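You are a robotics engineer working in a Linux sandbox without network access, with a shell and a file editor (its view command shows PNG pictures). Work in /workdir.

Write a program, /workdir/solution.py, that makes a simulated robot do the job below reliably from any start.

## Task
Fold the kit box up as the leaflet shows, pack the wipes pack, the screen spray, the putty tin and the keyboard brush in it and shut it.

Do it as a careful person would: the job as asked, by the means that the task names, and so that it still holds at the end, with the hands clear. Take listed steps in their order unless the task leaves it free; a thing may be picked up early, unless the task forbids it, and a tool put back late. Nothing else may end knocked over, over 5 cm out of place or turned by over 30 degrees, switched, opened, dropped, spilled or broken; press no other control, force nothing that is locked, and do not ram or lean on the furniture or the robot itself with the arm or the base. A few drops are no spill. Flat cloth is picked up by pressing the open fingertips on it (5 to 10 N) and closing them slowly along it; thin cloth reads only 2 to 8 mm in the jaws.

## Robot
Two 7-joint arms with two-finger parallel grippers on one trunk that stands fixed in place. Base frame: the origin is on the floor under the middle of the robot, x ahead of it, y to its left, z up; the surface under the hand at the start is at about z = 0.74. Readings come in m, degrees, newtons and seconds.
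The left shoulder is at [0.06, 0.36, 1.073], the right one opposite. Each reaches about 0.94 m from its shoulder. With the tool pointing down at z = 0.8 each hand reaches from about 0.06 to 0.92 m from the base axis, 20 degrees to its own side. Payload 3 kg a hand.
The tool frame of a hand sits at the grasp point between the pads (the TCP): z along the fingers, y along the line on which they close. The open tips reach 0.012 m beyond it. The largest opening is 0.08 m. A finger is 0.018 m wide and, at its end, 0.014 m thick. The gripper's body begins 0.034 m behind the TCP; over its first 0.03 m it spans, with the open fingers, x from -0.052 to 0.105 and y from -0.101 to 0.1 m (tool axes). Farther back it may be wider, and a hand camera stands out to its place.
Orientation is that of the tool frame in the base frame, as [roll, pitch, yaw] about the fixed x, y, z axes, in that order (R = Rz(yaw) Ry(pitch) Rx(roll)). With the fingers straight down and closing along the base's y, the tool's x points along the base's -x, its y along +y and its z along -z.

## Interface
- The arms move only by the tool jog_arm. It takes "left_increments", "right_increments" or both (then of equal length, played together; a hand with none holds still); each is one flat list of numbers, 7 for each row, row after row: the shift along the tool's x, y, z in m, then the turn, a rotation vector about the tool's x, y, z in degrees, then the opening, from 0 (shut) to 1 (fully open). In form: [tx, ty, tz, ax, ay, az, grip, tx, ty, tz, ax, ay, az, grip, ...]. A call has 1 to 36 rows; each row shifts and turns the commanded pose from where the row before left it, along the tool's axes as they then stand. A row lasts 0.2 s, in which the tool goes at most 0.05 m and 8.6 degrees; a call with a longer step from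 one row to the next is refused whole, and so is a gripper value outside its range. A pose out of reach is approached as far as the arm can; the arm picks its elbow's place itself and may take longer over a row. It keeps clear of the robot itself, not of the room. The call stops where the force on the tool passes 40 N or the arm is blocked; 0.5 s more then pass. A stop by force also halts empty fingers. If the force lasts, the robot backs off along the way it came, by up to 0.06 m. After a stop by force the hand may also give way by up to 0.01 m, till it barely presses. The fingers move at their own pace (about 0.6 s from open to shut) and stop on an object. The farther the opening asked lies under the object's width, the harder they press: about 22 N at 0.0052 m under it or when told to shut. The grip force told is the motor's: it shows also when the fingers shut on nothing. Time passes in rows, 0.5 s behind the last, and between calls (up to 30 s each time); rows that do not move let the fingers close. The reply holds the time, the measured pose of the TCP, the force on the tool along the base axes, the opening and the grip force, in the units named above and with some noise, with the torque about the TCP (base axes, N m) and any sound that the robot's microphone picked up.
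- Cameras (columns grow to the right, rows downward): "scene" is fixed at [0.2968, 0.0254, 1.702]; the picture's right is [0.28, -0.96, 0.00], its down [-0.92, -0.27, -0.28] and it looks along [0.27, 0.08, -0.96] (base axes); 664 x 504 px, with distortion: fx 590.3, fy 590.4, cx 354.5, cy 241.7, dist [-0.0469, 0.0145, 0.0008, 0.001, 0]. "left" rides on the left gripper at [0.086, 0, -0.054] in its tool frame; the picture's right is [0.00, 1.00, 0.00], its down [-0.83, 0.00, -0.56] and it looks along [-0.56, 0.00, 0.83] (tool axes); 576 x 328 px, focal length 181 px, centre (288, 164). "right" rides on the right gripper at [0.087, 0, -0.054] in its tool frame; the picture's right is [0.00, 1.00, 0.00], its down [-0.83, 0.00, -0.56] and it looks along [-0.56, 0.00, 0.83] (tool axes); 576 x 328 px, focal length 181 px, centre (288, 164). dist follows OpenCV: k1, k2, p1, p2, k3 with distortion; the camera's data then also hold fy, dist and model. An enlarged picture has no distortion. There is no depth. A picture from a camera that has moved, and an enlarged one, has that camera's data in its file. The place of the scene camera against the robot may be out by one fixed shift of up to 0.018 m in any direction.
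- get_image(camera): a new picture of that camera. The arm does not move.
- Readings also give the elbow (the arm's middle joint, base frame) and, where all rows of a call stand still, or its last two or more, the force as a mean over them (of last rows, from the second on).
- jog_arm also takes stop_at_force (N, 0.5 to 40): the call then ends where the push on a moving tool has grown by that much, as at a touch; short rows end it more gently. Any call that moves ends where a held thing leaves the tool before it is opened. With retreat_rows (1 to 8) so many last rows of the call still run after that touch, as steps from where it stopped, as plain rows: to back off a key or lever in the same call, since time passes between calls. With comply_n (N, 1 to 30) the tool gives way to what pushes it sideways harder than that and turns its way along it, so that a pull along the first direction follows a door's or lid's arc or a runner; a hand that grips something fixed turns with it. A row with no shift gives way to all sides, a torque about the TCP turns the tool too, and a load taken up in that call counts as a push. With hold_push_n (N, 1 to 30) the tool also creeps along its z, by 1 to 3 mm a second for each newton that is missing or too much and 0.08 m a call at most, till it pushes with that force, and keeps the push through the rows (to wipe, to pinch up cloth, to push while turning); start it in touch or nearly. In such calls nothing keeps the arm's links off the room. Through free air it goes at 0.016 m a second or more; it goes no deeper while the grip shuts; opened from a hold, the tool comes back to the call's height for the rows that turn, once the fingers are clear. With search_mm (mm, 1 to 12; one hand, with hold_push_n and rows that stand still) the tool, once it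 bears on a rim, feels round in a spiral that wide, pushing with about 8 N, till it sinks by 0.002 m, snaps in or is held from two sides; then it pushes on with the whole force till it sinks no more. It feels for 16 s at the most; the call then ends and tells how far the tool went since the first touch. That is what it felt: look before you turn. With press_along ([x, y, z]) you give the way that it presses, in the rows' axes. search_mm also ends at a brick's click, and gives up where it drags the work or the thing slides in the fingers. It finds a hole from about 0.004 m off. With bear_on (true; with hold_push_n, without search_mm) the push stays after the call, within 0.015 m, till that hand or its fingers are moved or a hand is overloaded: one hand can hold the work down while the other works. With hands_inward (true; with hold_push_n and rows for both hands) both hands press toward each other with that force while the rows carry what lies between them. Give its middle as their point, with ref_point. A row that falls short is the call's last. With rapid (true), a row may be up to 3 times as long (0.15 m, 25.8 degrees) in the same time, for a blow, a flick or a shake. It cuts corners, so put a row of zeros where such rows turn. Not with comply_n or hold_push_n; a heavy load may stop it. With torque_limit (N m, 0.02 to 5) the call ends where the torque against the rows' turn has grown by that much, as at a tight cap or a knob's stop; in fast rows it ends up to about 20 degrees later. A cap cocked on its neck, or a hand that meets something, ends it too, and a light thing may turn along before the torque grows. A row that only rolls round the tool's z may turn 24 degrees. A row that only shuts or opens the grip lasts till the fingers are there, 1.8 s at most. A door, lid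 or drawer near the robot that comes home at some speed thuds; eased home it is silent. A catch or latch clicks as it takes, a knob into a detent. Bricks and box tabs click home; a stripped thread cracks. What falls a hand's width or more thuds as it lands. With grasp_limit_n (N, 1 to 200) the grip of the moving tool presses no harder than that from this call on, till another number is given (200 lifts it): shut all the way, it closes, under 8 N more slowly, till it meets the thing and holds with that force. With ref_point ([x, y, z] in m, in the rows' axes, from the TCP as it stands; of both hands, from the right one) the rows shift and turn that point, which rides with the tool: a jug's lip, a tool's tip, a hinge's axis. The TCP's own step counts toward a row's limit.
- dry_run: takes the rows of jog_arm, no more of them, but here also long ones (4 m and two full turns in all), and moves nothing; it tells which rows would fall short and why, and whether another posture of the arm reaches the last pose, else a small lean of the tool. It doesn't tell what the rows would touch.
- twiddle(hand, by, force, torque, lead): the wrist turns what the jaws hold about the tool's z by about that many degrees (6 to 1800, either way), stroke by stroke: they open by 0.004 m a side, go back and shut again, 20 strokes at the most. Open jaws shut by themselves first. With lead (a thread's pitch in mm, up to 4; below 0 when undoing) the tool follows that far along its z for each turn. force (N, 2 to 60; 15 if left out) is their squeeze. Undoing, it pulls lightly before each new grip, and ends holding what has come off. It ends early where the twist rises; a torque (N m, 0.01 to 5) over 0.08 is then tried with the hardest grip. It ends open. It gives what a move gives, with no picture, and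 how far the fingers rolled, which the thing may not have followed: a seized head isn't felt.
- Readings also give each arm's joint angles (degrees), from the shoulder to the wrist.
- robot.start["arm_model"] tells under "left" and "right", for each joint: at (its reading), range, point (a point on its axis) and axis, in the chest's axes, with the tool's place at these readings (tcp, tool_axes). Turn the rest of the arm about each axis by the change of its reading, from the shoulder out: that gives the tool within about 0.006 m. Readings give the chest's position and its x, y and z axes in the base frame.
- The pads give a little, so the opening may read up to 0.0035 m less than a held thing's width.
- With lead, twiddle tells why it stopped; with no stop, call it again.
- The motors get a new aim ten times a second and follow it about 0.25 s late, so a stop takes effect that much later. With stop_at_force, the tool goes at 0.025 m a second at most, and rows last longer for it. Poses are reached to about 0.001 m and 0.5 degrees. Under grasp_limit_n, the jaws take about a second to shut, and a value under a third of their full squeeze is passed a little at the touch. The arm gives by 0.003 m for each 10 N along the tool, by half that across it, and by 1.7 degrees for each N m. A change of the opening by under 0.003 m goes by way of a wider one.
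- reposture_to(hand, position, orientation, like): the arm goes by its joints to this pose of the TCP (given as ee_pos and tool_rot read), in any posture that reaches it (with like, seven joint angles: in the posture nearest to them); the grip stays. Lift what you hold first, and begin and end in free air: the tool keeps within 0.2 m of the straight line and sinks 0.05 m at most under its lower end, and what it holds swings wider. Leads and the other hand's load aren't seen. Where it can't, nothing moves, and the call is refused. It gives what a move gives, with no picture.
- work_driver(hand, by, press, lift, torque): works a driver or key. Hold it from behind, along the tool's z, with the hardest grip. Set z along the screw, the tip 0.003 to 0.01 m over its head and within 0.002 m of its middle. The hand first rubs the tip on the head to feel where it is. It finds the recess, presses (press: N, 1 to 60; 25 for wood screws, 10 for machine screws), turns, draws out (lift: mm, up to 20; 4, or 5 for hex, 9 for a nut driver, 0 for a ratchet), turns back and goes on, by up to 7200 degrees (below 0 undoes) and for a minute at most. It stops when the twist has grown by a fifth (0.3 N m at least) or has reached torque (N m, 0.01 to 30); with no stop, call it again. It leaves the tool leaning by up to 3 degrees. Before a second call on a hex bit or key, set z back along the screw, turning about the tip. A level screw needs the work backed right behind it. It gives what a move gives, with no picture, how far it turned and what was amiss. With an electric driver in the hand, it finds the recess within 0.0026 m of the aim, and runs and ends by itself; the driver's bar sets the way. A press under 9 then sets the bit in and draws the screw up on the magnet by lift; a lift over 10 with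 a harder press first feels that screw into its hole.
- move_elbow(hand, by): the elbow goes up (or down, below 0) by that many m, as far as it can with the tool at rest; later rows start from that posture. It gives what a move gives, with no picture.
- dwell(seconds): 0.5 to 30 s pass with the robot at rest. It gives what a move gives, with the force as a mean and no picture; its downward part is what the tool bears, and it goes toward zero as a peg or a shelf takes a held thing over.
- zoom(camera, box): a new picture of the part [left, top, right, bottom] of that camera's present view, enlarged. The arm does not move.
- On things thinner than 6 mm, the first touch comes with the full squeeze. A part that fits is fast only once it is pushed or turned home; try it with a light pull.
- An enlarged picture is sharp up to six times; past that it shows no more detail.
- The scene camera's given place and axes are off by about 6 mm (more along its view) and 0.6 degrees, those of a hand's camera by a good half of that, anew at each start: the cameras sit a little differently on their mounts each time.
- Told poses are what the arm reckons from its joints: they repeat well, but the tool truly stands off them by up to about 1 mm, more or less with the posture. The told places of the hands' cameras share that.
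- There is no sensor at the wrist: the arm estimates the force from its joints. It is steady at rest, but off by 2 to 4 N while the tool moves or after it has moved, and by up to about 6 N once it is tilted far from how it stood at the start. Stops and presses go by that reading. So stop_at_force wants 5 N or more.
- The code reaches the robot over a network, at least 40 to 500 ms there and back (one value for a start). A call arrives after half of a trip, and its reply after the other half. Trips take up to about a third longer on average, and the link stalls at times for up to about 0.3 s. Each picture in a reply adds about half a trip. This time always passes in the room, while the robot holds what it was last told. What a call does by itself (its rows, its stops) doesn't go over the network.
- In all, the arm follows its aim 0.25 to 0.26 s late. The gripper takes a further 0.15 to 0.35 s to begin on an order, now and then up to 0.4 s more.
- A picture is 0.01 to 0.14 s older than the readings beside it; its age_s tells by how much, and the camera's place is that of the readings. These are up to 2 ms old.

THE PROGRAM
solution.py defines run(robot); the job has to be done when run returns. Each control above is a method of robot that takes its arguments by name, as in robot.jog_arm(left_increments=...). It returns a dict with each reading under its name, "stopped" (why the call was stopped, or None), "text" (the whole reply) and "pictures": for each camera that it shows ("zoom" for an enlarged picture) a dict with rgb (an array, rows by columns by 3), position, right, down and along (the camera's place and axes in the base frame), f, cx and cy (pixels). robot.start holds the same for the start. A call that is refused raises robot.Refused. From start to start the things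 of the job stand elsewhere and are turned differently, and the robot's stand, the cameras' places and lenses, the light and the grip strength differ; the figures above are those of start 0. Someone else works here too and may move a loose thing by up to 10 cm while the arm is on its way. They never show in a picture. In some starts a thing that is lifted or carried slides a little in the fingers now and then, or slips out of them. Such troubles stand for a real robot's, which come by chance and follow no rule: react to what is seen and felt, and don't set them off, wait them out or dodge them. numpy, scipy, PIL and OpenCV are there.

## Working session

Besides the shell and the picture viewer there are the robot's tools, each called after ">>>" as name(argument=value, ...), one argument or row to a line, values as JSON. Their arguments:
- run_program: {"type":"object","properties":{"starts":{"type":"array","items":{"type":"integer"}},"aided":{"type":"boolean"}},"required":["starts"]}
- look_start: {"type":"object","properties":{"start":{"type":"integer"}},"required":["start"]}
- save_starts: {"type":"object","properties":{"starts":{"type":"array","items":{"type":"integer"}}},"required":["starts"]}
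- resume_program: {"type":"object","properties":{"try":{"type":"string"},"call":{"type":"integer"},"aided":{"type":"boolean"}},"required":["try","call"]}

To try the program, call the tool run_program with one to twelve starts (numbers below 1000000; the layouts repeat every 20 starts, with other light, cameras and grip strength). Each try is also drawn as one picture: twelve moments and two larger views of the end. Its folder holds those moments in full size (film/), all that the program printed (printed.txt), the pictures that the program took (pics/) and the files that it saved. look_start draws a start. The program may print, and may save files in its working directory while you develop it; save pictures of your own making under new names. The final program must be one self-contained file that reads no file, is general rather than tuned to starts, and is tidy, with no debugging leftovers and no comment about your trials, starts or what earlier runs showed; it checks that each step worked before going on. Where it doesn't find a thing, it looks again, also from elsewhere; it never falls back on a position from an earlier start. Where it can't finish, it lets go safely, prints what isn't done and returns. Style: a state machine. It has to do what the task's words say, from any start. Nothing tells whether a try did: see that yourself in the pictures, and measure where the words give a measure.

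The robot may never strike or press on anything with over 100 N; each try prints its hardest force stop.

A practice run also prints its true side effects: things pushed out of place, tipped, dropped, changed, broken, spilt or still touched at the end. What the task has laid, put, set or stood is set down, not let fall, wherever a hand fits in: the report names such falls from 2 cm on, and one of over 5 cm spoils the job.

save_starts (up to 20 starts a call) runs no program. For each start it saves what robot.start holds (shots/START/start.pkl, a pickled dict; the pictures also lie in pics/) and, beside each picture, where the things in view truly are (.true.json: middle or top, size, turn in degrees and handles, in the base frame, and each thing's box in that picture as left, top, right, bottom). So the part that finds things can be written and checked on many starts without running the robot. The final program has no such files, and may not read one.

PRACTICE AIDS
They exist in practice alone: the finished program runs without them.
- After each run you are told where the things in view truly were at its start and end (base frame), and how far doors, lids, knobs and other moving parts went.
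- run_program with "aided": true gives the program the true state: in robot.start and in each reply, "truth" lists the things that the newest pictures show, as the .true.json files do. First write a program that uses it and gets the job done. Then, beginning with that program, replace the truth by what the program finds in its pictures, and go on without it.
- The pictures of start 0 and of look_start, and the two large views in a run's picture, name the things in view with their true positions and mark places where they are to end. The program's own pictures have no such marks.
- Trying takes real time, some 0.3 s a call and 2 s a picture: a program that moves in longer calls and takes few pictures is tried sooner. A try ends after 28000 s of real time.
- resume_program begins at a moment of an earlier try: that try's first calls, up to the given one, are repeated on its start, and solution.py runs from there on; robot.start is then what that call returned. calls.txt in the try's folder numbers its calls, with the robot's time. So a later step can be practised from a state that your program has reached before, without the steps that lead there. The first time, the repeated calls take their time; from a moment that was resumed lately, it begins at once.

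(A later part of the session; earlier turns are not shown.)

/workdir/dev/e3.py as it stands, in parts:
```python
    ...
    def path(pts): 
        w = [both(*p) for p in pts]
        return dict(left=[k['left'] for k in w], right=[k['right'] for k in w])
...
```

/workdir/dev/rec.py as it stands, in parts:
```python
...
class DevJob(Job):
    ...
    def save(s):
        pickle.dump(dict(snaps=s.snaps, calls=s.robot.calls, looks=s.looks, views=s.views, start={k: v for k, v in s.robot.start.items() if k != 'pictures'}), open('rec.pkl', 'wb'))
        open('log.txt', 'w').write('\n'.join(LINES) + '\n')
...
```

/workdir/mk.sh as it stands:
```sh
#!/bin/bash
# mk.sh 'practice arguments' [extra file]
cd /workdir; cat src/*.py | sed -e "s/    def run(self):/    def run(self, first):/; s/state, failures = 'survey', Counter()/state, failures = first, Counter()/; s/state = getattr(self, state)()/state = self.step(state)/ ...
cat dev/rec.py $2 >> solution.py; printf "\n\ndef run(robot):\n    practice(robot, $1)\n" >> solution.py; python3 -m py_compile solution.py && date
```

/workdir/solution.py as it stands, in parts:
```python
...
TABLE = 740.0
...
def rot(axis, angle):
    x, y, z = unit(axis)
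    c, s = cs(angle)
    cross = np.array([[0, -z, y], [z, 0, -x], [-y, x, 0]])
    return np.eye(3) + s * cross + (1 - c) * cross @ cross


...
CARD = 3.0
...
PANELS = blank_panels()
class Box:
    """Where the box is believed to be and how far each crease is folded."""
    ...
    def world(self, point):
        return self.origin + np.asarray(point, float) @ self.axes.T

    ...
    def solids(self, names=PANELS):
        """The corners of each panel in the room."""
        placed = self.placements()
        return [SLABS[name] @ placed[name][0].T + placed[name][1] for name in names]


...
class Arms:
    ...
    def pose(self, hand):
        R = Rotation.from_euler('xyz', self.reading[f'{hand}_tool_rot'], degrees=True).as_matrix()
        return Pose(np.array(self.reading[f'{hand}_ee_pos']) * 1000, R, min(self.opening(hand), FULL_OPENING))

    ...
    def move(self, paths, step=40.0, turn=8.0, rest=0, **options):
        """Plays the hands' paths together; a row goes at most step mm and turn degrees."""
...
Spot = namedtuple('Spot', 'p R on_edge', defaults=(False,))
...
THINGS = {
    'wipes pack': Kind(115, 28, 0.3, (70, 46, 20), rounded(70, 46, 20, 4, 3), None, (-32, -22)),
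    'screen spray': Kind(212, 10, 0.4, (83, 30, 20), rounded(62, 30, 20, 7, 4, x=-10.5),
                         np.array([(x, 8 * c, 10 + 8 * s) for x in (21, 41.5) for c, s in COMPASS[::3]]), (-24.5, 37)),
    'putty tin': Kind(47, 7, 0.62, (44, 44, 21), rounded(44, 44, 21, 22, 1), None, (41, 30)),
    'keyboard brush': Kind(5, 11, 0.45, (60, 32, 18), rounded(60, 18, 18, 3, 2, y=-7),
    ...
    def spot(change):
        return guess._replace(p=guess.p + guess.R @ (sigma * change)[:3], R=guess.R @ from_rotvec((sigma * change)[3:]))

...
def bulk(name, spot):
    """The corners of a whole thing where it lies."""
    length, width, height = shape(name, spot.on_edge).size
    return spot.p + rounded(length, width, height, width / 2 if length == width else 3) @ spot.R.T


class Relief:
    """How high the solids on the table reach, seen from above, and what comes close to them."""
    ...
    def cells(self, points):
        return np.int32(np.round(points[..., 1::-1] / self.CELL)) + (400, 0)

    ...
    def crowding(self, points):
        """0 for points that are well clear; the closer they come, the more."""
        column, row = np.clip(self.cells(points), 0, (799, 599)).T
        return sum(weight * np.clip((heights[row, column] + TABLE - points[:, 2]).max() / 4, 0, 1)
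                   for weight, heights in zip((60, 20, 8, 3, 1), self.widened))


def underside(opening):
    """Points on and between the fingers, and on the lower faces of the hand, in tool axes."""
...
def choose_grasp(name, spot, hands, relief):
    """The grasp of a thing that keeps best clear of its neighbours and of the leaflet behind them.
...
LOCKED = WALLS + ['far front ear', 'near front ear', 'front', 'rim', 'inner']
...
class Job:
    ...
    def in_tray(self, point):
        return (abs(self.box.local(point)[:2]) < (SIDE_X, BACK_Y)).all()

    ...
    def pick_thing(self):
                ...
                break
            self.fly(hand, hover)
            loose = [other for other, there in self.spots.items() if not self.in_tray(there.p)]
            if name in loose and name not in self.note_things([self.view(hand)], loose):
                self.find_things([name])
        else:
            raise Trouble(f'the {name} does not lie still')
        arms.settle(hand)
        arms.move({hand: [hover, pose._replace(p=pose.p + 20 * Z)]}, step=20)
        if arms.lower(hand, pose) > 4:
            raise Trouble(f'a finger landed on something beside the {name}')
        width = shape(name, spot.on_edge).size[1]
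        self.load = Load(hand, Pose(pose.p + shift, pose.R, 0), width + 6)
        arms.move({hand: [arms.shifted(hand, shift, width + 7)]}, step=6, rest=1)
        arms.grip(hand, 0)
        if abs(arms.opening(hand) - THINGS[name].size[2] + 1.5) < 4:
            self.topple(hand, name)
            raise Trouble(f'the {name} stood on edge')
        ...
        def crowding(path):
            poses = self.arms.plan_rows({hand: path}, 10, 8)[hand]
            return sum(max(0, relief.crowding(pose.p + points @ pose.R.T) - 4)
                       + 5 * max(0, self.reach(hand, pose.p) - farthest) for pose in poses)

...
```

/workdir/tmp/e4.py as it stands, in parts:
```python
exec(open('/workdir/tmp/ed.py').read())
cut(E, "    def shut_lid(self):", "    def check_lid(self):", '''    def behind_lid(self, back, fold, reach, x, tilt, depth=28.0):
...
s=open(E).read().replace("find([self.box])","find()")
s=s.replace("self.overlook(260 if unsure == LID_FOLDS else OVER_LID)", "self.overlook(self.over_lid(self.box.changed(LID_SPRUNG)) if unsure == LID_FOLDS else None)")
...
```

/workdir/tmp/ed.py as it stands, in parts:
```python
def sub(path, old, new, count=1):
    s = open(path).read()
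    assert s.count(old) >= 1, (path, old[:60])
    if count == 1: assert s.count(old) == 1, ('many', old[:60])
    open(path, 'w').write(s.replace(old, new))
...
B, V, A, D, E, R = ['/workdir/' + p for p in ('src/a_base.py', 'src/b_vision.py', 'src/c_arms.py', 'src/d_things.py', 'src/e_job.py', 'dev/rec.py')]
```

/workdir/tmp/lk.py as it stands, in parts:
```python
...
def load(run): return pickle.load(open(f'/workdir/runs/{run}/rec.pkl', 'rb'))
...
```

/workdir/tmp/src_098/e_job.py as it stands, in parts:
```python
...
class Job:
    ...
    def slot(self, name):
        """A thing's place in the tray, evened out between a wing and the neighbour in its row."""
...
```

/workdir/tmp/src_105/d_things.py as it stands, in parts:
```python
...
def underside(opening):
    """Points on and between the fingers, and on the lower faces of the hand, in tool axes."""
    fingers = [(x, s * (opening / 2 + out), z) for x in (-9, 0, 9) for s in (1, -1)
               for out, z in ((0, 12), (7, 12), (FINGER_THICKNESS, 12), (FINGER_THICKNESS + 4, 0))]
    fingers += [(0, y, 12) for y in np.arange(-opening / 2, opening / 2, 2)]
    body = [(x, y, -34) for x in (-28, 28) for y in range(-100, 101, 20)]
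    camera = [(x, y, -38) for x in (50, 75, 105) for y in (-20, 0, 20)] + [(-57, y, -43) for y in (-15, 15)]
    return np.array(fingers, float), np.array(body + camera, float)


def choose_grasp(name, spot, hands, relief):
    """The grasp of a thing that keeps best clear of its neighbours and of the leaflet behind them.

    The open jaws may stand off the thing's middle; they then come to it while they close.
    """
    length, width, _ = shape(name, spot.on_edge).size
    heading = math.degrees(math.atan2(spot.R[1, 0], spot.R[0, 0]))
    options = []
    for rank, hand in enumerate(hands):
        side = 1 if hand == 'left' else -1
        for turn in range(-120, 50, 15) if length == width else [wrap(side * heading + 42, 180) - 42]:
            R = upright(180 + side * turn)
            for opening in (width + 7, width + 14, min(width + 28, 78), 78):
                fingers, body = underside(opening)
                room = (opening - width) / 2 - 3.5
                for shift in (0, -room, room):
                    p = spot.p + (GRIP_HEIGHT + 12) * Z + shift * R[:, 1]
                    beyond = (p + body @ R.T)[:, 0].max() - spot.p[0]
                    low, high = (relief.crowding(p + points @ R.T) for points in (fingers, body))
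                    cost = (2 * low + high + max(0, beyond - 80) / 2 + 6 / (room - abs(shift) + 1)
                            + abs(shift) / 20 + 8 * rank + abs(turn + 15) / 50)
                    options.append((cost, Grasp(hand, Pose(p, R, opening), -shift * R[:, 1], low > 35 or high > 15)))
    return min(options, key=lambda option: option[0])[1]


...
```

```bash
cd /workdir && cat tmp/ed.py && python3 - <<'EOF'
exec(open('/workdir/tmp/ed.py').read())
sub(D, '''        """0 for points that are well clear; the closer they come, the more."""
        column, row = np.clip(self.cells(points), 0, (799, 599)).T
        return sum(weight * np.clip((heights[row, column] + TABLE - points[:, 2]).max() / 4, 0, 1)
                   for weight, heights in zip((60, 20, 8, 3, 1), self.widened))
''', '''        """0 for points that are well clear; the closer they come and the deeper they go in, the more."""
        column, row = np.clip(self.cells(points), 0, (799, 599)).T
        depths = np.array([(heights[row, column] + TABLE - points[:, 2]).max() for heights in self.widened])
        return np.clip(depths / 4, 0, 1) @ (60, 20, 8, 3, 1) + max(0, depths[0] - 4)
''')
sub(E, '''        arms.move({hand: [hover, pose._replace(p=pose.p + 20 * Z)]}, step=20)
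''', '''        arms.move({hand: [hover, pose._replace(p=pose.p + (50 if self.in_tray(spot.p) else 20) * Z)]}, step=20)
''')
EOF
cat src/*.py > solution.py; cat > tmp/g1.py <<'EOF'
import sys; sys.path.insert(0, '/workdir')
from solution import *
np.set_printoptions(precision=1, suppress=True)
folds = dict.fromkeys(PANELS, 0.0); folds.update(dict.fromkeys(LOCKED, 90)); folds.update({'far back ear': 88, 'near back ear': 88, 'back': 35, 'far wing': 92, 'near wing': 50, 'flap': 92})
rng = np.random.default_rng(0)
for trial in range(24):
    box = Box(423, -112, rng.uniform(-8, 12), 1, folds)
    k = 1 + trial % 4; names = list(THINGS)[:k]
    spots = {n: Spot(box.world((*(np.array(THINGS[n].slot) + rng.normal(0, 1.5, 2)), CARD)), box.axes) for n in names}
    n = names[-1]; off = rng.normal(0, 6, 2); ang = rng.normal(0, 8)
    spots[n] = Spot(box.world((*(np.array(THINGS[n].slot) + off), CARD)), box.axes @ rot(Z, ang))
    relief = Relief(box.solids() + [bulk(o, s) for o, s in spots.items() if o != n])
    g = choose_grasp(n, spots[n], ['left', 'right'], relief)
    f, b = underside(g.pose.opening)
    print(n, off, round(ang), g.hand, 'open', g.pose.opening - THINGS[n].size[1], 'shift', g.shift, 'head', round(math.degrees(math.atan2(g.pose.R[1, 0], g.pose.R[0, 0]))), 'low %.0f high %.0f' % tuple(relief.crowding(g.pose.p + p @ g.pose.R.T) for p in (f, b)))
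EOF
python3 tmp/g1.py
```

```text
def sub(path, old, new, count=1):
    s = open(path).read()
    assert s.count(old) >= 1, (path, old[:60])
    if count == 1: assert s.count(old) == 1, ('many', old[:60])
    open(path, 'w').write(s.replace(old, new))
def cut(path, a, b, new=''):
    s = open(path).read(); i = s.index(a); j = s.index(b, i) if b else len(s)
    open(path, 'w').write(s[:i] + new + s[j:])
B, V, A, D, E, R = ['/workdir/' + p for p in ('src/a_base.py', 'src/b_vision.py', 'src/c_arms.py', 'src/d_things.py', 'src/e_job.py', 'dev/rec.py')]
wipes pack [ 0.6 -3.2] 3 left open 14 shift [-0.  0.  0.] head -172 low 32 high 0
screen spray [  0.2 -14. ] -2 left open 28 shift [-0.  0.  0.] head -178 low 101 high 0
putty tin [ 8.2 -4. ] 3 left open 14 shift [0. 0. 0.] head 180 low 12 high 1
keyboard brush [3.2 1.3] 3 left open 14 shift [-0.  0.  0.] head -173 low 102 high 0
wipes pack [ 9.  -7.6] 12 left open 7 shift [-0.  0.  0.] head -166 low 117 high 0
screen spray [11.8 10.8] 11 left open 48 shift [-5.1 19.9  0. ] head -166 low 115 high 1
putty tin [ 4.2 -7.1] -5 left open 14 shift [-0.  0.  0.] head -165 low 4 high 4
keyboard brush [-13.2   0.3] 5 left open 7 shift [-0.  0.  0.] head -174 low 12 high 0
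wipes pack [-7.9 -4. ] 7 left open 7 shift [-0.  0.  0.] head -172 low 32 high 0
screen spray [-6.5 -7.7] 5 left open 28 shift [-0.  0.  0.] head -168 low 101 high 1
putty tin [-4.4  1.5] 8 left open 14 shift [-0.  0.  0.] head -165 low 32 high 4
keyboard brush [-7.7 -4.3] 5 left open 7 shift [-0.  0.  0.] head -165 low 32 high 0
wipes pack [ 0.7 -0.5] 2 left open 7 shift [-0.  0.  0.] head -174 low 12 high 0
screen spray [7.  4.7] 7 left open 7 shift [-0.  0.  0.] head -163 low 32 high 32
putty tin [-6.2 -6.3] 2 left open 28 shift [ 2.7 10.1  0. ] head 165 low 4 high 0
keyboard brush [2.5 2.2] 3 left open 14 shift [-0.  0.  0.] head -177 low 102 high 0
wipes pack [-0.7 -4.8] 9 left open 7 shift [-0.  0.  0.] head -163 low 32 high 0
screen spray [-8.9  1.8] -1 left open 7 shift [-0.  0.  0.] head -176 low 32 high 12
putty tin [-0.3  0.5] -12 left open 34 shift [ 0.  13.5  0. ] head 180 low 12 high 4
keyboard brush [  6.2 -11.6] -2 left open 46 shift [-0.  0.  0.] head -170 low 130 high 0
wipes pack [-1.2 -2.6] 4 left open 14 shift [-0.  0.  0.] head -170 low 32 high 0
screen spray [-7.8  6.5] 0 left open 48 shift [-1.1 20.5  0. ] head -177 low 115 high 0
putty tin [-3.7 -9.6] 6 left open 28 shift [ 0.  10.5  0. ] head 180 low 1 high 0
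keyboard brush [ 3.5 -1.2] 5 left open 14 shift [0. 0. 0.] head 178 low 62 high 0
```

```bash
cd /workdir && python3 - <<'EOF'
exec(open('/workdir/tmp/ed.py').read())
import shutil; shutil.copy('tmp/src_105/d_things.py', D)
sub(D, '''    fingers += [(0, y, 12) for y in np.arange(-opening / 2, opening / 2, 2)]
''', '''    fingers += [(x, y, 12) for x in (-8, 0, 8) for y in np.arange(-opening / 2, opening / 2, 2)]
''')
sub(D, '''    The open jaws may stand off the thing's middle; they then come to it while they close.
''', '''    The open jaws may stand off the thing's middle; they then come to it while they close. Where
    they cannot keep clear, they open as little as will do.
''')
sub(D, '''                            + abs(shift) / 20 + 8 * rank + abs(turn + 15) / 50)
''', '''                            + 3 * room * (low > 35) + abs(shift) / 20 + 8 * rank + abs(turn + 15) / 50)
''')
EOF
cat src/*.py > solution.py; diff solution.py tmp/final_106.py; python3 tmp/g1.py
```

```text
808c808
<     fingers += [(x, y, 12) for x in (-8, 0, 8) for y in np.arange(-opening / 2, opening / 2, 2)]
---
>     fingers += [(0, y, 12) for y in np.arange(-opening / 2, opening / 2, 2)]
817,818c817
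<     The open jaws may stand off the thing's middle; they then come to it while they close. Where
<     they cannot keep clear, they open as little as will do.
---
>     The open jaws may stand off the thing's middle; they then come to it while they close.
835c834
<                             + 3 * room * (low > 35) + abs(shift) / 20 + 8 * rank + abs(turn + 15) / 50)
---
>                             + abs(shift) / 20 + 8 * rank + abs(turn + 15) / 50)
1744c1743
<         arms.move({hand: [hover, pose._replace(p=pose.p + (50 if self.in_tray(spot.p) else 20) * Z)]}, step=20)
---
>         arms.move({hand: [hover, pose._replace(p=pose.p + 20 * Z)]}, step=20)
wipes pack [ 0.6 -3.2] 3 left open 14 shift [-0.  0.  0.] head -172 low 32 high 0
screen spray [  0.2 -14. ] -2 left open 7 shift [-0.  0.  0.] head -178 low 92 high 0
putty tin [ 8.2 -4. ] 3 left open 14 shift [0. 0. 0.] head 180 low 12 high 1
keyboard brush [3.2 1.3] 3 left open 7 shift [-0.  0.  0.] head -173 low 92 high 0
wipes pack [ 9.  -7.6] 12 left open 7 shift [-0.  0.  0.] head -166 low 92 high 0
screen spray [11.8 10.8] 11 left open 28 shift [-2.6 10.2  0. ] head -166 low 92 high 12
putty tin [ 4.2 -7.1] -5 left open 14 shift [-0.  0.  0.] head -165 low 4 high 4
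keyboard brush [-13.2   0.3] 5 left open 7 shift [-0.  0.  0.] head -174 low 12 high 0
wipes pack [-7.9 -4. ] 7 left open 7 shift [-0.  0.  0.] head -172 low 32 high 0
screen spray [-6.5 -7.7] 5 left open 7 shift [-0.  0.  0.] head -168 low 92 high 1
putty tin [-4.4  1.5] 8 left open 28 shift [ 0.  10.5  0. ] head 180 low 32 high 0
keyboard brush [-7.7 -4.3] 5 left open 7 shift [-0.  0.  0.] head -165 low 32 high 0
wipes pack [ 0.7 -0.5] 2 left open 7 shift [-0.  0.  0.] head -174 low 12 high 0
screen spray [7.  4.7] 7 left open 7 shift [-0.  0.  0.] head -163 low 32 high 32
putty tin [-6.2 -6.3] 2 left open 28 shift [ 2.7 10.1  0. ] head 165 low 4 high 0
keyboard brush [2.5 2.2] 3 left open 7 shift [-0.  0.  0.] head -177 low 92 high 0
wipes pack [-0.7 -4.8] 9 left open 7 shift [-0.  0.  0.] head -163 low 32 high 0
screen spray [-8.9  1.8] -1 left open 7 shift [-0.  0.  0.] head -176 low 32 high 12
putty tin [-0.3  0.5] -12 left open 34 shift [ 0.  13.5  0. ] head 180 low 12 high 4
keyboard brush [  6.2 -11.6] -2 left open 7 shift [-0.  0.  0.] head -170 low 92 high 0
wipes pack [-1.2 -2.6] 4 left open 14 shift [-0.  0.  0.] head -170 low 32 high 0
screen spray [-7.8  6.5] 0 left open 14 shift [-0.2  3.5  0. ] head -177 low 92 high 12
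putty tin [-3.7 -9.6] 6 left open 28 shift [ 0.  10.5  0. ] head 180 low 1 high 0
keyboard brush [ 3.5 -1.2] 5 left open 7 shift [0. 0. 0.] head 178 low 62 high 0
```

```bash
cd /workdir && python3 - <<'EOF'
import pickle, glob
for f in sorted(glob.glob('runs/105_start*')):
    R = pickle.load(open(f + '/rec.pkl', 'rb'))
    b = R['snaps']['pick_thing']['box']
    print(f, b['hand'], {k: v['n'] for k, v in R['snaps'].items() if k in ('pick_thing', 'turn_to_shut', 'end')}, len(R['calls']))
EOF
cat > tmp/x2.py <<'EOF'


class Mis(DevJob):
    OFF = {'wipes pack': (-8, 4, 0), 'screen spray': (-10, 1, 0), 'putty tin': (10, 4, 0), 'keyboard brush': (10, -3, 0)}
    def pack_thing(s):
        name = s.held[0]; done = s.__dict__.setdefault('mis', set()); kind = THINGS[name]
        if name not in done:
            done.add(name); THINGS[name] = kind._replace(slot=(kind.slot[0] + s.OFF[name][0], kind.slot[1] + s.OFF[name][1]))
        try: return super().pack_thing()
        finally: THINGS[name] = kind
EOF
./mk.sh "resume='105_start28', state='pick_thing', tries=12, loud=True, cls=Mis" tmp/x2.py
```

```text
runs/105_start28 1 {'pick_thing': 255, 'turn_to_shut': 369, 'end': 410} 410
runs/105_start29 1 {'pick_thing': 252, 'turn_to_shut': 347, 'end': 389} 389
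runs/105_start31 1 {'pick_thing': 275, 'turn_to_shut': 400, 'end': 483} 483
runs/105_start33 1 {'pick_thing': 254, 'turn_to_shut': 346, 'end': 388} 388
runs/105_start36 1 {'pick_thing': 253, 'turn_to_shut': 345, 'end': 386} 386
runs/105_start39 1 {'pick_thing': 260, 'turn_to_shut': 352, 'end': 392} 392
runs/105_start42 1 {'pick_thing': 252, 'turn_to_shut': 344, 'end': 386} 386
runs/105_start43 1 {'pick_thing': 254, 'turn_to_shut': 347, 'end': 388} 388
runs/105_start46 1 {'pick_thing': 288, 'turn_to_shut': 407, 'end': 450} 450
runs/105_start50 1 {'pick_thing': 261, 'turn_to_shut': 358, 'end': 399} 399
runs/105_start54 1 {'pick_thing': 264, 'turn_to_shut': 360, 'end': 403} 403
runs/105_start58 1 {'pick_thing': 271, 'turn_to_shut': 363, 'end': 406} 406
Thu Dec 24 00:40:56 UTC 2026
```

>>> resume_program(
  try="105_start28",
  call=255,
  aided=true,
)

```text
start 28: the program ran to its end; ended at 870 s after 295 calls; force stops 0; side effects: none; picture: runs/109_start28/film.png
truly, at the start (base frame, m): kit box middle [0.433, -0.017, 0.741], turned 15.0 degrees; wipes pack middle [0.66, 0.134, 0.75], turned 96.0 degrees; kit box inside top [0.432, -0.015, 0.743], turned 15.0 degrees; screen spray middle [0.61, 0.242, 0.75], turned 168.0 degrees; putty tin middle [0.66, -0.122, 0.75], turned -165.0 degrees; keyboard brush middle [0.652, 0.004, 0.749], turned -122.0 degrees; kit box right lid wing middle [0.466, 0.216, 0.741], turned to 0.0 degrees (shut 90.0, open 0.0); kit box right back ear middle [0.504, 0.115, 0.741], turned to 0.0 degrees (shut 90.0, open 0.0); kit box right front ear middle [0.561, -0.095, 0.741], turned to -0.0 degrees (shut 90.0, open 0.0); kit box inner wall middle [0.476, -0.175, 0.741], turned to 0.0 degrees (shut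 90.0, open 0.0); kit box lid middle [0.376, 0.188, 0.741], turned to -0.0 degrees (shut 90.0, open 0.0); kit box wall top middle [0.469, -0.149, 0.741], turned to -0.0 degrees (shut 90.0, open 0.0); kit box lid flap middle [0.35, 0.283, 0.741], turned to 0.0 degrees (shut 90.0, open 0.0); box leaflet middle [0.858, 0.02, 0.873], turned -87.0 degrees; kit box front wall middle [0.461, -0.122, 0.741], turned to -0.0 degrees (shut 90.0, open 0.0); kit box back wall middle [0.404, 0.088, 0.741], turned to -0.0 degrees (shut 90.0, open 0.0)
truly, at the end (base frame, m): kit box inside top [0.518, -0.121, 0.743], turned -7.0 degrees; kit box wall top middle [0.507, -0.203, 0.791], turned to 88.0 degrees (shut 90.0, open 0.0); kit box lid middle [0.518, -0.118, 0.787], turned to 92.1 degrees (shut 90.0, open 0.0); kit box inner wall middle [0.508, -0.2, 0.767], turned to 91.2 degrees (shut 90.0, open 0.0); kit box front wall middle [0.507, -0.207, 0.766], turned to 89.4 degrees (shut 90.0, open 0.0); kit box lid flap middle [0.509, -0.193, 0.764], turned to 97.9 degrees (shut 90.0, open 0.0); kit box left lid wing middle [0.443, -0.111, 0.768], turned to 87.8 degrees (shut 90.0, open 0.0); kit box left side middle [0.439, -0.113, 0.766], turned to 89.5 degrees (shut 90.0, open 0.0); kit box right side middle [0.596, -0.133, 0.766], turned to 89.5 degrees (shut 90.0, open 0.0); kit box back wall middle [0.528, -0.04, 0.766], turned to 90.4 degrees (shut 90.0, open 0.0); folded teal t-shirt middle [0.514, -0.429, 0.769], turned -89.0 degrees; folded teal t-shirt middle [0.519, -0.422, 0.75], turned -91.0 degrees; box leaflet middle [0.858, 0.02, 0.873], turned -87.0 degrees
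truly, parts that move: kit box right lid wing turns from 90 (shut) to 0 (open) degrees: 0 at the start, -0.1 to 172 on the way, 92.3 at the end; kit box right back ear turns from 90 (shut) to 0 (open) degrees: 0 at the start, -35.7 to 170.2 on the way, 89.9 at the end; kit box right front ear turns from 90 (shut) to 0 (open) degrees: -0 at the start, -35.2 to 137.2 on the way, 89.6 at the end; kit box inner wall turns from 90 (shut) to 0 (open) degrees: 0 at the start, 0 to 110.2 on the way, 91.2 at the end; kit box lid turns from 90 (shut) to 0 (open) degrees: -0 at the start, -2.9 to 92.1 on the way, 92.1 at the end; kit box wall top turns from 90 (shut) to 0 (open) degrees: -0 at the start, -0 to 97.1 on the way, 88 at the end; kit box lid flap turns from 90 (shut) to 0 (open) degrees: 0 at the start, 0 to 172 on the way, 97.9 at the end; kit box front wall turns from 90 (shut) to 0 (open) degrees: -0 at the start, -0 to 90.5 on the way, 89.4 at the end
.] pt[43. 32.]e[-0. -2.] kb[ 45. -27.]e[ 2. -1.]
== pick_thing #462-473 t=745 gap 354('bar', 'bar') fmax 2 sw[77, 48]
   ! 479 ["stopped in row 2 (right hand): the force on the tool changed by as much as was asked; the commanded pose now lies on the row's line, as far along as the tool got"]
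== pack_thing #473-481 t=758 gap 376('bar', 'bar') fmax 2 sw[77, 46]
  look #484 sh0.93/439 at 401,-78,13 err[-0.4 -1.6] 0.2 ba=31/32 fl=61/98 fbe=86 fw=90/92 nbe=86 nw=46/46
  things #484 wp[-33. -21.]e[-1. -2.] ss[-25.  39.]e[-0. -1.] pt[43. 32.]e[ 0. -3.] kb[ 36. -30.]e[ 1. -2.]
== check_packing #481-484 t=762 gap 164('block', 'block') fmax 2 sw[70, 64]
  look #488 sh0.89/346 at 401,-78,13 err[-0.8 -1.9] 0.1 ba=31 fl=60/98 fbe=84 fw=89/92 nbe=85/84 nw=47/46
  look #496 sh0.95/363 at 516,-123,-7 err[-0.8 -1.6] 0.1 ri=90/87 ba=30 fl=60/98 fbe=85 fw=89/92 nbe=85/84 nw=46/46
== turn_to_shut #484-496 t=782 gap 67('bar', 'bar') fmax 2 sw[73, 45]
  look #500 sh0.88/387 at 516,-123,-7 err[-0.9 -1.8] 0.2 ri=90/87 ba=31/32 fl=36/98 fbe=84/84 fw=90 nbe=84/84 nw=47
== tuck_wing #496-510 t=808 gap 54('block', 'block') fmax 29 sw[66, 69]
== shut_lid #510-522 t=831 gap 33('block', 'block') fmax 21 sw[57, 52]
  look #525 sh0.76/414 at 517,-125,-7 err[-0.8 -1.7] -0.2 ba=91/90 li=75/92 fl=39/98 fbe=81 fw=90/92 nbe=81/90 nw=90/88
TROUBLE check_lid the lid is not shut
 at #525 t=832 F[-1 -69 192][-0 -0 1]w80 D[-3 211 192][1 -1 1]w80 ba=90 fw=90 fw=92 fl=98 fr=89 in=92 li=92 nbe=90 nw=90 nw=88 ri=87 box[0.8 1.7 1. ] tilt0
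== check_lid #522-525 t=832 gap 166('block', 'block') fmax 2 sw[57, 52]
  look #530 sh0.91/402 at 517,-124,-7 err[-0.4 -1.5] -0.2 ba=91/90 li=100/92 fl=69/98 fbe=81 fw=90/92 nbe=81/90 nw=100/88
== take_stock #527-530 t=836 gap 167('block', 'block') fmax 2 sw[57, 53]
  look #533 sh0.67/286 at 517,-124,-7 err[-1.1 -0.8] -0.2 ba=88/90 li=80/92 fl=68/98 fbe=84/90 fw=90/92 nbe=84/90 nw=100/88
== reach_lid #530-534 t=844 gap 69('block', 'block') fmax 3 sw[61, 71]
== shut_lid #534-547 t=868 gap 31('block', 'block') fmax 23 sw[55, 54]
  look #550 sh0.85/454 at 518,-124,-7 err[-0.2 -1.5] -0.3 ba=91/90 li=82/92 fl=67/98 fbe=80 fw=90/92 nbe=81/90 nw=89/88
== check_lid #547-550 t=870 gap 165('block', 'block') fmax 2 sw[55, 55]
pt255 pt267! ts270 cp273 pt276 cw279 cp298 pt301 pt313 cp321! ts326 cp329 pt332 pt344 cp352 pt355 pt367 cp375! ts380 cp383 pt386 pt397 cp405 pt408 pt420 cp428! ts433 cp436 pt439 pt451 cp459 pt462 pt473 cp481 tts484 tw496 sl510 cl522! ts527 rl530 sl534 cl547
```

```bash
cd /workdir && grep -E "look|TROUBLE" runs/109_start28/log.txt | cut -c1-170; for r in runs/105_start*; do echo $r $(grep -B1 "== check_lid" $r/log.txt | grep look | sed 's/.*err//' | cut -c1-130); done
```

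```text
TROUBLE pack_thing a move ended early: stopped in row 16 (left hand): the held thing left the tool; the commanded pose is now the measured one
  look #273 sh0.90/402 at 433,-143,-1 err[-0.6 -2.2] 0.5 ba=32/33 fl=80/98 fbe=90 fw=91/92 nbe=95 nw=46/46
  look #276 sh0.92/416 at 434,-143,-1 err[-0.5 -2. ] 0.4 ba=32/33 fl=75/98 fbe=90 fw=91/92 nbe=94 nw=46/46
  look #284 sh0.88/318 at 433,-144,-1 err[-0.7 -2.5] 0.4 ba=32 fl=72/98 fbe=89 fw=90/92 nbe=94/90 nw=46/46
  look #292 sh0.88/345 at 396,-74,12 err[-0.1 -2.1] -0.1 ri=90/87 ba=32 fl=70/98 fbe=89 fw=90/92 nbe=94/90 nw=48/46
  look #301 sh0.92/439 at 396,-73,12 err[-0.8 -1.3] 0.2 ba=32/33 fl=63/98 fbe=89 fw=91/92 nbe=94 nw=46/46
  look #324 sh0.92/440 at 396,-74,12 err[-0.4 -1.6] 0.1 ba=32/33 fl=61/98 fbe=88 fw=90/92 nbe=93 nw=47/46
TROUBLE check_packing not in its place: screen spray
  look #329 sh0.93/442 at 396,-74,12 err[-0.5 -1.6] 0.1 ba=32/33 fl=62/98 fbe=88 fw=90/92 nbe=91 nw=46/46
  look #332 sh0.93/434 at 396,-74,12 err[-0.5 -1.5] 0.1 ba=32/33 fl=62/98 fbe=88 fw=90/92 nbe=91 nw=46/46
  look #355 sh0.93/439 at 395,-73,12 err[-0.8 -1. ] -0.1 ba=32/33 fl=61/98 fbe=88 fw=91/92 nbe=91 nw=46/46
  look #378 sh0.88/420 at 398,-69,14 err[-0.8 -1.6] -0.1 ba=31/33 fl=66/98 fbe=88 fw=91/92 nbe=90 nw=45/46
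TROUBLE check_packing not in its place: putty tin
  look #383 sh0.90/428 at 398,-69,14 err[-0.8 -1.8] -0.0 ba=31/33 fl=65/98 fbe=87 fw=90/92 nbe=88 nw=46/46
  look #386 sh0.89/428 at 398,-69,14 err[-0.8 -1.6] -0.0 ba=31/33 fl=65/98 fbe=87 fw=90/92 nbe=88 nw=46/46
  look #408 sh0.90/432 at 398,-69,14 err[-0.9 -1.7] -0.0 ba=31/33 fl=65/98 fbe=87 fw=90/92 nbe=87 nw=46/46
  look #431 sh0.94/449 at 400,-74,13 err[ 0.  -1.3] 0.1 ba=31/32 fl=61/98 fbe=86 fw=91/92 nbe=87 nw=47/46
TROUBLE check_packing not in its place: keyboard brush
  look #436 sh0.94/448 at 400,-74,13 err[-0.2 -1.1] 0.1 ba=31/32 fl=61/98 fbe=86 fw=91/92 nbe=87 nw=47/46
  look #439 sh0.88/417 at 400,-74,13 err[-0.3 -1.4] 0.1 ba=31/32 fl=62/98 fbe=86 fw=90/92 nbe=87 nw=46/46
  look #462 sh0.93/438 at 400,-76,13 err[-0.1 -1.7] 0.3 ba=31/32 fl=61/98 fbe=86 fw=91/92 nbe=86 nw=47/46
  look #484 sh0.93/439 at 401,-78,13 err[-0.4 -1.6] 0.2 ba=31/32 fl=61/98 fbe=86 fw=90/92 nbe=86 nw=46/46
  look #488 sh0.89/346 at 401,-78,13 err[-0.8 -1.9] 0.1 ba=31 fl=60/98 fbe=84 fw=89/92 nbe=85/84 nw=47/46
  look #496 sh0.95/363 at 516,-123,-7 err[-0.8 -1.6] 0.1 ri=90/87 ba=30 fl=60/98 fbe=85 fw=89/92 nbe=85/84 nw=46/46
  look #500 sh0.88/387 at 516,-123,-7 err[-0.9 -1.8] 0.2 ri=90/87 ba=31/32 fl=36/98 fbe=84/84 fw=90 nbe=84/84 nw=47
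  look #525 sh0.76/414 at 517,-125,-7 err[-0.8 -1.7] -0.2 ba=91/90 li=75/92 fl=39/98 fbe=81 fw=90/92 nbe=81/90 nw=90/88
TROUBLE check_lid the lid is not shut
  look #530 sh0.91/402 at 517,-124,-7 err[-0.4 -1.5] -0.2 ba=91/90 li=100/92 fl=69/98 fbe=81 fw=90/92 nbe=81/90 nw=100/88
  look #533 sh0.67/286 at 517,-124,-7 err[-1.1 -0.8] -0.2 ba=88/90 li=80/92 fl=68/98 fbe=84/90 fw=90/92 nbe=84/90 nw=100/88
  look #550 sh0.85/454 at 518,-124,-7 err[-0.2 -1.5] -0.3 ba=91/90 li=82/92 fl=67/98 fbe=80 fw=90/92 nbe=81/90 nw=89/88
runs/105_start28 [-0.5 -1.1] 0.1 ba=90/90 li=92/92 fl=90/98 fbe=81 nbe=80
runs/105_start29 [-1. -1.] -0.6 ba=90/90 li=92/92 fl=89/98 fbe=79 nbe=79/90
runs/105_start31 [-0.7 1.1] 0.4 ri=90/95 in=90/84 ba=90/90 li=91/92 fl=97/98 fbe=80 nbe=82
runs/105_start33 [0.5 0.7] 0.3 ba=90/90 li=91/92 fl=94/98 fbe=85 nbe=85/90
runs/105_start36 [0.1 1.5] -0.0 ba=90/90 li=91/92 fl=101/98 fbe=82 nbe=82/90
runs/105_start39 [-0.9 -2. ] -0.6 ri=90/87 ba=90/90 li=91/92 fl=97/98 fbe=82 nbe=82/90
runs/105_start42 [1. 1.2] -0.1 ri=90/94 in=90/85 ba=89/90 li=91/92 fl=100/98 fbe=82 fw=90/93 nbe=84/90
runs/105_start43 [0.4 1.5] -0.4 ri=90/94 in=90/85 ba=89/90 li=91/92 fl=98/98 fbe=79 nbe=85/90
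runs/105_start46 [-1.4 -0.1] -0.6 ba=90/90 li=91/92 fl=98/98 fbe=83 nbe=81
runs/105_start50 [ 1.1 -1.3] 0.3 ba=90/90 li=91/92 fl=95/98 fbe=81 nbe=80
runs/105_start54 [-0.3 1. ] -0.0 ri=90/94 in=90/85 ba=91/90 li=91/92 fl=100/98 fbe=81 nbe=83
runs/105_start58 [ 2.3 -0.9] 0.1 ri=90/93 in=90/86 ba=90/90 li=91/92 fl=99/98 fbe=82/90 nbe=84
```

```bash
cd /workdir && sed -n 60,243p src/b_vision.py
```

```text
        p, R = self.told
        return p + R @ mount[:3], R @ from_rotvec(mount[3:])

    def project(self, points, place=None):
        p, R = place or self.place()
        local = (points - p) @ R
        xy = local[..., :2] / np.maximum(local[..., 2:], 10)
        if self.dist is not None:
            k1, k2, p1, p2, k3 = self.dist
            xy = np.clip(xy, -1.5, 1.5)
            x, y = xy[..., 0], xy[..., 1]
            r2 = x * x + y * y
            radial = 1 + r2 * (k1 + r2 * (k2 + r2 * k3))
            xy = np.stack([x * radial + 2 * p1 * x * y + p2 * (r2 + 2 * x * x),
                           y * radial + p1 * (r2 + 2 * y * y) + 2 * p2 * x * y], -1)
        return xy * self.focal + self.centre

    def ground(self, uv, height):
        """The point at this height over the table that a pixel shows, and the pixels per mm there."""
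        p, R = self.place()
        ray = ((uv - self.centre) / self.focal) @ R[:, :2].T + R[:, 2]
        depth = (TABLE + height - p[2]) / np.minimum(ray[..., 2], -0.05)
        return p + depth[..., None] * ray, self.focal[0] / np.maximum(depth, 10)

    def leave_out_wood(self, table):
        """Masks the bench to the right of the table, whose wood has the colour of card."""
        points, _ = self.ground(np.dstack(np.indices(self.shape)[::-1]), 0)
        kept = (points[..., 1] > table.right - 4) | (points[..., 0] < table.near - 20)
        self.free, self.card = self.free * kept, self.card * kept

    def silhouette(self, solids):
        """Mask of the pixels that these convex solids cover."""
        mask, place = np.zeros(self.shape, np.uint8), self.place()
        for corners in solids:
            if ((corners - place[0]) @ place[1][:, 2]).max() > 15:
                uv = np.clip(self.project(corners, place), -4000, 4000)
                cv2.fillConvexPoly(mask, cv2.convexHull((uv * 8).astype(np.int32)), 1, shift=3)
        return mask

    def mask_robot(self, parts):
        """1 where the robot does not hide the room."""
        p, R = self.place()
        cube = np.array([(x, y, z) for x in (-1, 1) for y in (-1, 1) for z in (-0.4, 0.4)]) @ R.T
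        solids = []
        for a, b, radius in parts:
            centres = np.linspace(a, b, 6)
            centres = centres[(centres - p) @ R[:, 2] > radius + 10]
            if len(centres):
                solids.append((centres[[0, -1], None] + cube * radius).reshape(-1, 3))
        return 1 - self.silhouette(solids).astype(np.float32)

    def overlap(self, box):
        """How well the box's outline covers the card in the picture."""
        return float((self.card * self.silhouette(box.solids())).sum())

    def edge_matches(self, box, reach):
        """Pairs points on the box's outline with the card's edge, within reach mm of them."""
        place, placed, outline = self.place(), box.placements(), self.silhouette(box.solids())
        steps, matches = np.linspace(-1, 1, 25), {}
        for name, (points, directions) in RIMS.items():
            R, p = placed[name]
            room = points @ R.T + p
            bottom, top = self.project(room, place), self.project(room + CARD * R[:, 2], place)
            normal = (self.project(room + directions @ R.T, place) - bottom)[:, ::-1] * (1, -1)
            normal /= np.linalg.norm(normal, axis=1, keepdims=True) + 1e-9
            middle = self.project(SLABS[name].mean(0) @ R.T + p, place)
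            normal *= np.sign((((bottom + top) / 2 - middle) * normal).sum(1))[:, None]
            upper = ((top - bottom) * normal).sum(1) > 0
            uv = np.where(upper[:, None], top, bottom)
            depth = (room - place[0]) @ place[1][:, 2]
            scale = self.focal[0] / np.maximum(depth, 30)
            span = np.maximum(reach * scale, 3.0)
            line = uv[:, None] + normal[:, None] * (span[:, None] * steps)[..., None]
            covered = sample(outline, line)
            usable = ((depth > 30) & (covered[:, -4:].max(1) == 0) & (covered[:, :4].min(1) == 1)
                      & (sample(self.free, line).min(1) > 0.99))
            brown, card, green = (sample(image, line) for image in (self.brown, self.card, self.green))
            lit = green[:, :3].mean(1, keepdims=True)
            dark = green[:, -3:].max(1) < 0.55 * lit[:, 0]
            brown = np.where(dark[:, None], np.minimum(green, lit), brown)
            drop = brown[:, :-4] - brown[:, 4:]
            peak = drop.argmax(1)
            weight = np.maximum(drop - 0.5 * drop.max(1, keepdims=True), 0)
            weight *= abs(np.arange(drop.shape[1]) - peak[:, None]) <= 6
            offset = (weight * steps[2:-2]).sum(1) / (weight.sum(1) + 1e-9) * span
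            found = usable & (card[:, :3].mean(1) > 0.3) & (dark | (card[:, -3:].mean(1) < 0.1))
            if usable.any():
                matches[name] = Match((points + np.outer(upper, CARD * Z))[found], normal[found],
                                      ((uv * normal).sum(1) + offset)[found], scale[found], usable.sum())
        return matches

    def from_above(self, image, xs, ys, height=0.0):
        """An image of this view laid flat on a level plane; rows run along x, columns along y."""
        grid = np.stack([*np.meshgrid(xs, ys, indexing='ij'), np.full((len(xs), len(ys)), TABLE + height)], -1)
        p, R = self.place()
        ahead = (grid - p) @ R[:, 2] > 20
        return sample(image, np.where(ahead[..., None], self.project(grid), -10))


Match = namedtuple('Match', 'points normals targets scales sought')
Fit = namedtuple('Fit', 'box share count')


def fit_box(views, box, spreads, reaches=(8, 4, 2.5), cameras=()):
    """Fits the values named in spreads (each with its prior spread), and these cameras' mounts."""
    names = list(spreads)
    prior = vec(*[box.value(n) for n in names], *[0] * (6 * len(cameras)))
    sigma = np.concatenate([list(spreads.values())] + [camera.sigma for camera in cameras])
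    state = np.concatenate([prior[:len(names)]] + [camera.mount for camera in cameras])

    def misses(values):
        placed = box.changed(dict(zip(names, values))).placements()
        mounts = dict(zip(cameras, values[len(names):].reshape(-1, 6)))
        result = []
        for view, matches in zip(views, found):
            room = np.concatenate([m.points @ placed[n][0].T + placed[n][1] for n, m in matches.items()])
            normals, targets, scales = (np.concatenate([m[i] for m in matches.values()]) for i in (1, 2, 3))
            uv = view.project(room, view.place(mounts.get(view.camera)))
            result.append(((uv * normals).sum(1) - targets) / np.minimum(scales, 1.5))
        return np.concatenate(result)

    for reach in reaches:
        found = [view.edge_matches(box, reach) for view in views]
        views, found = [v for v, m in zip(views, found) if m], [m for m in found if m]
        if not views or len(misses(state)) < 20:
            return Fit(box, 0.0, 0)

        def residuals(values):
            miss = misses(values)
            return np.r_[miss / (1 + (miss / (reach / 4)) ** 2) ** 0.35, (values - prior) / sigma]

        state = least_squares(residuals, state, x_scale=sigma, max_nfev=12).x
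        box = box.changed(dict(zip(names, state)))
        for camera, mount in zip(cameras, state[len(names):].reshape(-1, 6)):
            camera.mount = mount
    count = int((abs(misses(state)) < 1.5).sum())
    return Fit(box, count / sum(m.sought for matches in found for m in matches.values()), count)


def scan_fold(views, box, name, angles):
    """The angle of one crease that best explains the views; among equals, the expected one."""
    angles = np.array(angles, float)
    scores = np.array([cover(views, box.changed({name: a})) for a in angles])
    return float(angles[np.argmax(scores - 0.5 * abs(angles - box.folds[name]))])


def search_box(view, folds, hand=None, cell=4.0):
    """Finds the box anywhere on the table by matching its footprint with the card in view."""
    xs, ys = np.arange(50, 1150, cell), np.arange(-700, 700, cell)
    card = view.from_above(view.card, xs, ys)
    size, best = int(380 / cell), (-np.inf,)
    for yaw in range(-90, 90, 4):
        for sign in (hand,) if hand else (1, -1):
            inside = np.zeros((2 * size + 1,) * 2, np.uint8)
            for corners in Box(0, 0, yaw, sign, folds).solids():
                cv2.fillConvexPoly(inside, cv2.convexHull(np.int32(np.round(corners[:, 1::-1] / cell) + size)), 1)
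            border = cv2.dilate(inside, square(11)) - inside
            score = cv2.filter2D(card, -1, inside - np.float32(2.5) * border, borderType=cv2.BORDER_CONSTANT)
            i, j = np.unravel_index(score.argmax(), score.shape)
            best = max(best, (score[i, j], xs[i], ys[j], yaw, sign))
    return Box(*best[1:], folds)


def cover(views, box):
    """How well the box's outline covers the card in these views."""
    return sum(view.overlap(box) for view in views)


def climb(views, box, creases=()):
    """Shifts and turns the box, and folds these creases, step by step till it covers the most card."""
    best = cover(views, box)
    for size in (24, 12, 6, 3):
        for _ in range(8):
            c, s = cs(box.yaw)
            swing = math.radians(size / 4) * 80 * box.hand
            steps = [(size * c, size * s, 0), (-size * s, size * c, 0), (swing * c, swing * s, size / 4)]
            trials = [box.changed({'x': box.x + k * x, 'y': box.y + k * y, 'yaw': box.yaw + k * yaw})
                      for x, y, yaw in steps for k in (1, -1)]
            trials += [box.changed({name: max(0, box.folds[name] + k * size / 2)}) for name in creases for k in (1, -1)]
            scores = [cover(views, trial) for trial in trials]
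            if max(scores) <= best:
                break
            best, box = max(scores), trials[int(np.argmax(scores))]
    return box
```

```bash
cd /workdir && python3 tmp/cl.py 109_start28 262 274 | cut -c1-230; python3 - <<'EOF'
import pickle, numpy as np
R = pickle.load(open('/workdir/runs/109_start28/rec.pkl', 'rb'))
for i, (n, kw, rep) in enumerate(R['calls'][:18], 256):
    t = [t for t in rep.get('truth') or [] if t['name'] == 'wipes pack']
    print(i, n, np.round(rep.get('left_ee_pos', [0]), 4), rep.get('left_width'), rep.get('left_grasp_force'), rep.get('left_ft_force'), [(x['centre'], x['yaw'], x['tilt']) for x in t], rep.get('stopped'), [l for l in rep['text'].split('\n') if 'heard' in l])
EOF
grep -c "left the tool" runs/10[0-9]_*/log.txt | grep -v ":0"; grep -h "left the tool" runs/*/log.txt | grep TROUBLE | cut -c1-120 | sort | uniq -c | sort -rn | head -30
```

```text
263 jog3 F[-1 -327.8 240 ][1 1 1]w80 D[210.9 278.7 39.3][-0 0 1]w80 bac=33 box=[1 2 1] fbe=89 fla=98 flw=92 fs=89 lid=-1 rim=87 tilt=0
264 jog5 F[-0.9 -327.7 240 ][1 1 1]w80 D[211.1 279.1 19.2][-1 -1 2]w80
265 jog4 F[-1 -327.8 240 ][0 1 1]w80 D[223.3 280.5 19.4][-1 -1 1]w53
266 jog2 F[-0.9 -327.7 240 ][0 1 1]w80 D[223.3 280.6 19.4][-1 -0 0]w45
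267 jog3 F[-0.9 -327.8 240 ][0 1 1]w80 D[223.7 280 37.6][-1 -2 -0]w45
268 jog25 F[-1.4 -328.3 240 ][1 0 1]w80 D[170.8 59.8 79.1][1 -2 1]w0 bac=33 box=[1 2 1] fbe=89 flw=92 fro=89 fs=89 inn=92 lid=-1 nbe=90 rim=87 tilt=0
269 jog1 F[-1.1 -328 240 ][1 1 1]w80 D[171.8 60.9 78.8][-0 -0 1]w0
270 jog9 F[-0.9 -327.8 239.9][0 1 1]w80 D[172.3 61.7 202.4][-1 -1 0]w0 bac=33 box=[1 2 1] fbe=89 fla=98 flw=92 fs=89 inn=92 lid=-1 rim=87 tilt=0
271 jog13 F[0.3 -68.4 191.7][0 0 2]w80 D[1.4 212.4 193.1][1 -0 1]w80 bac=33 box=[1 2 1] fla=98 flw=92 fro=89 fs=89 inn=92 lid=-1 nlw=46 ns=89 rim=87 tilt=0
274 jog2 F[0.1 -71.6 192.5][0 1 2]w80 D[0.3 209.2 192.3][-0 0 1]w80
256 get_image [0] None None None [([0.66, 0.134, 0.75], 96.0, 0)] None []
257 get_image [0] None None None [([0.66, 0.134, 0.75], 96.0, 0)] None []
258 get_image [0] None None None [([0.66, 0.134, 0.75], 96.0, 0)] None []
259 jog_arm [0.4341 0.0678 0.9311] 0.08 0.0 [0.4, -0.6, 0.6] [([0.66, 0.134, 0.75], 96.0, 0)] None []
260 jog_arm [0.6467 0.1315 0.932 ] 0.08 0.1 [0.2, -0.7, 0.1] [([0.66, 0.134, 0.75], 96.0, 0)] None []
261 jog_arm [0.6485 0.132  0.8139] 0.08 0.0 [-0.8, -1.0, -0.1] [([0.66, 0.134, 0.75], 96.0, 0)] None []
262 get_image [0] None None None [([0.66, 0.134, 0.75], 96.0, 0)] None []
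263 jog_arm [0.647  0.1339 0.7793] 0.08 0.1 [-0.4, 0.3, 1.2] [([0.66, 0.134, 0.75], 96.0, 0)] None []
264 jog_arm [0.6472 0.1343 0.7592] 0.08 0.1 [-0.7, -0.5, 1.5] [([0.66, 0.134, 0.75], 96.0, 0)] None []
265 jog_arm [0.6594 0.1355 0.7594] 0.053 0.3 [-1.0, -0.6, 0.6] [([0.656, 0.133, 0.75], 96.0, 0)] None []
266 jog_arm [0.6594 0.1356 0.7594] 0.0452 40.1 [-1.2, -0.4, 0.5] [([0.66, 0.134, 0.75], 96.0, 0)] None []
267 jog_arm [0.6598 0.135  0.7776] 0.0452 39.9 [-0.6, -1.5, -0.4] [([0.66, 0.133, 0.768], 96.0, 0)] None []
268 jog_arm [ 0.6048 -0.0846  0.8191] 0.0 29.2 [0.6, -1.7, 1.0] [([0.62, -0.048, 0.75], 159.0, 0)] stopped in row 16 (left hand): the held thing left the tool; the commanded pose is now the measured one []
269 jog_arm [ 0.6058 -0.0835  0.8188] 0.0 29.3 [-0.3, -0.4, 1.2] [([0.62, -0.048, 0.75], 159.0, 0)] None []
270 jog_arm [ 0.6063 -0.0828  0.9424] 0.0 29.0 [-0.9, -0.8, 0.2] [([0.62, -0.048, 0.75], 159.0, 0)] None []
271 jog_arm [0.4369 0.0696 0.9331] 0.08 0.1 [0.9, -0.4, 0.7] [([0.62, -0.048, 0.75], 159.0, 0)] None []
272 get_image [0] None None None [([0.62, -0.048, 0.75], 159.0, 0)] None []
273 get_image [0] None None None [([0.62, -0.048, 0.75], 159.0, 0)] None []
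runs/101_start40/log.txt:2
runs/105_start28/log.txt:2
runs/105_start33/log.txt:1
runs/105_start39/log.txt:1
runs/105_start46/log.txt:2
runs/109_start28/log.txt:2
      2 TROUBLE pack_thing a move ended early: stopped in row 16 (left hand): the held thing left the tool; the commanded pose i
      1 TROUBLE pick_thing a move ended early: stopped in row 3 (left hand): the held thing left the tool; the commanded pose is
      1 TROUBLE pack_thing a move ended early: stopped in row 9 (left hand): the held thing left the tool; the commanded pose is
```

```bash
cd /workdir && ls runs/106_start105/pics | grep png | tail -32 | tr '\n' ' '; python3 - <<'EOF'
from PIL import Image
import glob
fs = [f for f in sorted(glob.glob('/workdir/runs/106_start105/pics/*.png')) if f.split('/')[-1][:3] in ('348', '355', '363', '364')]
print(fs)
ims = [Image.open(f) for f in fs]
W = Image.new('RGB', (1152, 656))
for i, im in enumerate(ims[:4]): W.paste(im, (576 * (i % 2), 328 * (i // 2)))
W.save('/workdir/tmp/a.png')
EOF
```

```text
346_left.png 357_left.png 358_right.png 360_left.png 361_right.png 362_scene.png 363_left.png 364_right.png 369_right.png 376_right.png 385_left.png 386_right.png 387_scene.png 388_left.png 389_right.png 393_left.png 400_left.png 409_left.png 410_right.png 414_left.png 415_right.png 417_left.png 418_right.png 419_scene.png 420_left.png 421_right.png 430_left.png 431_right.png 433_scene.png 439_scene.png 445_scene.png 451_scene.png ['/workdir/runs/106_start105/pics/363_left.png', '/workdir/runs/106_start105/pics/364_right.png']
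```

```bash
cd /workdir && python3 - <<'EOF'
from PIL import Image
fs = ['393_left', '400_left', '409_left', '410_right']
W = Image.new('RGB', (1152, 656))
for i, f in enumerate(fs): W.paste(Image.open(f'/workdir/runs/106_start105/pics/{f}.png'), (576 * (i % 2), 328 * (i // 2)))
W.save('/workdir/tmp/a.png')
EOF
```

```text
(no output)
```

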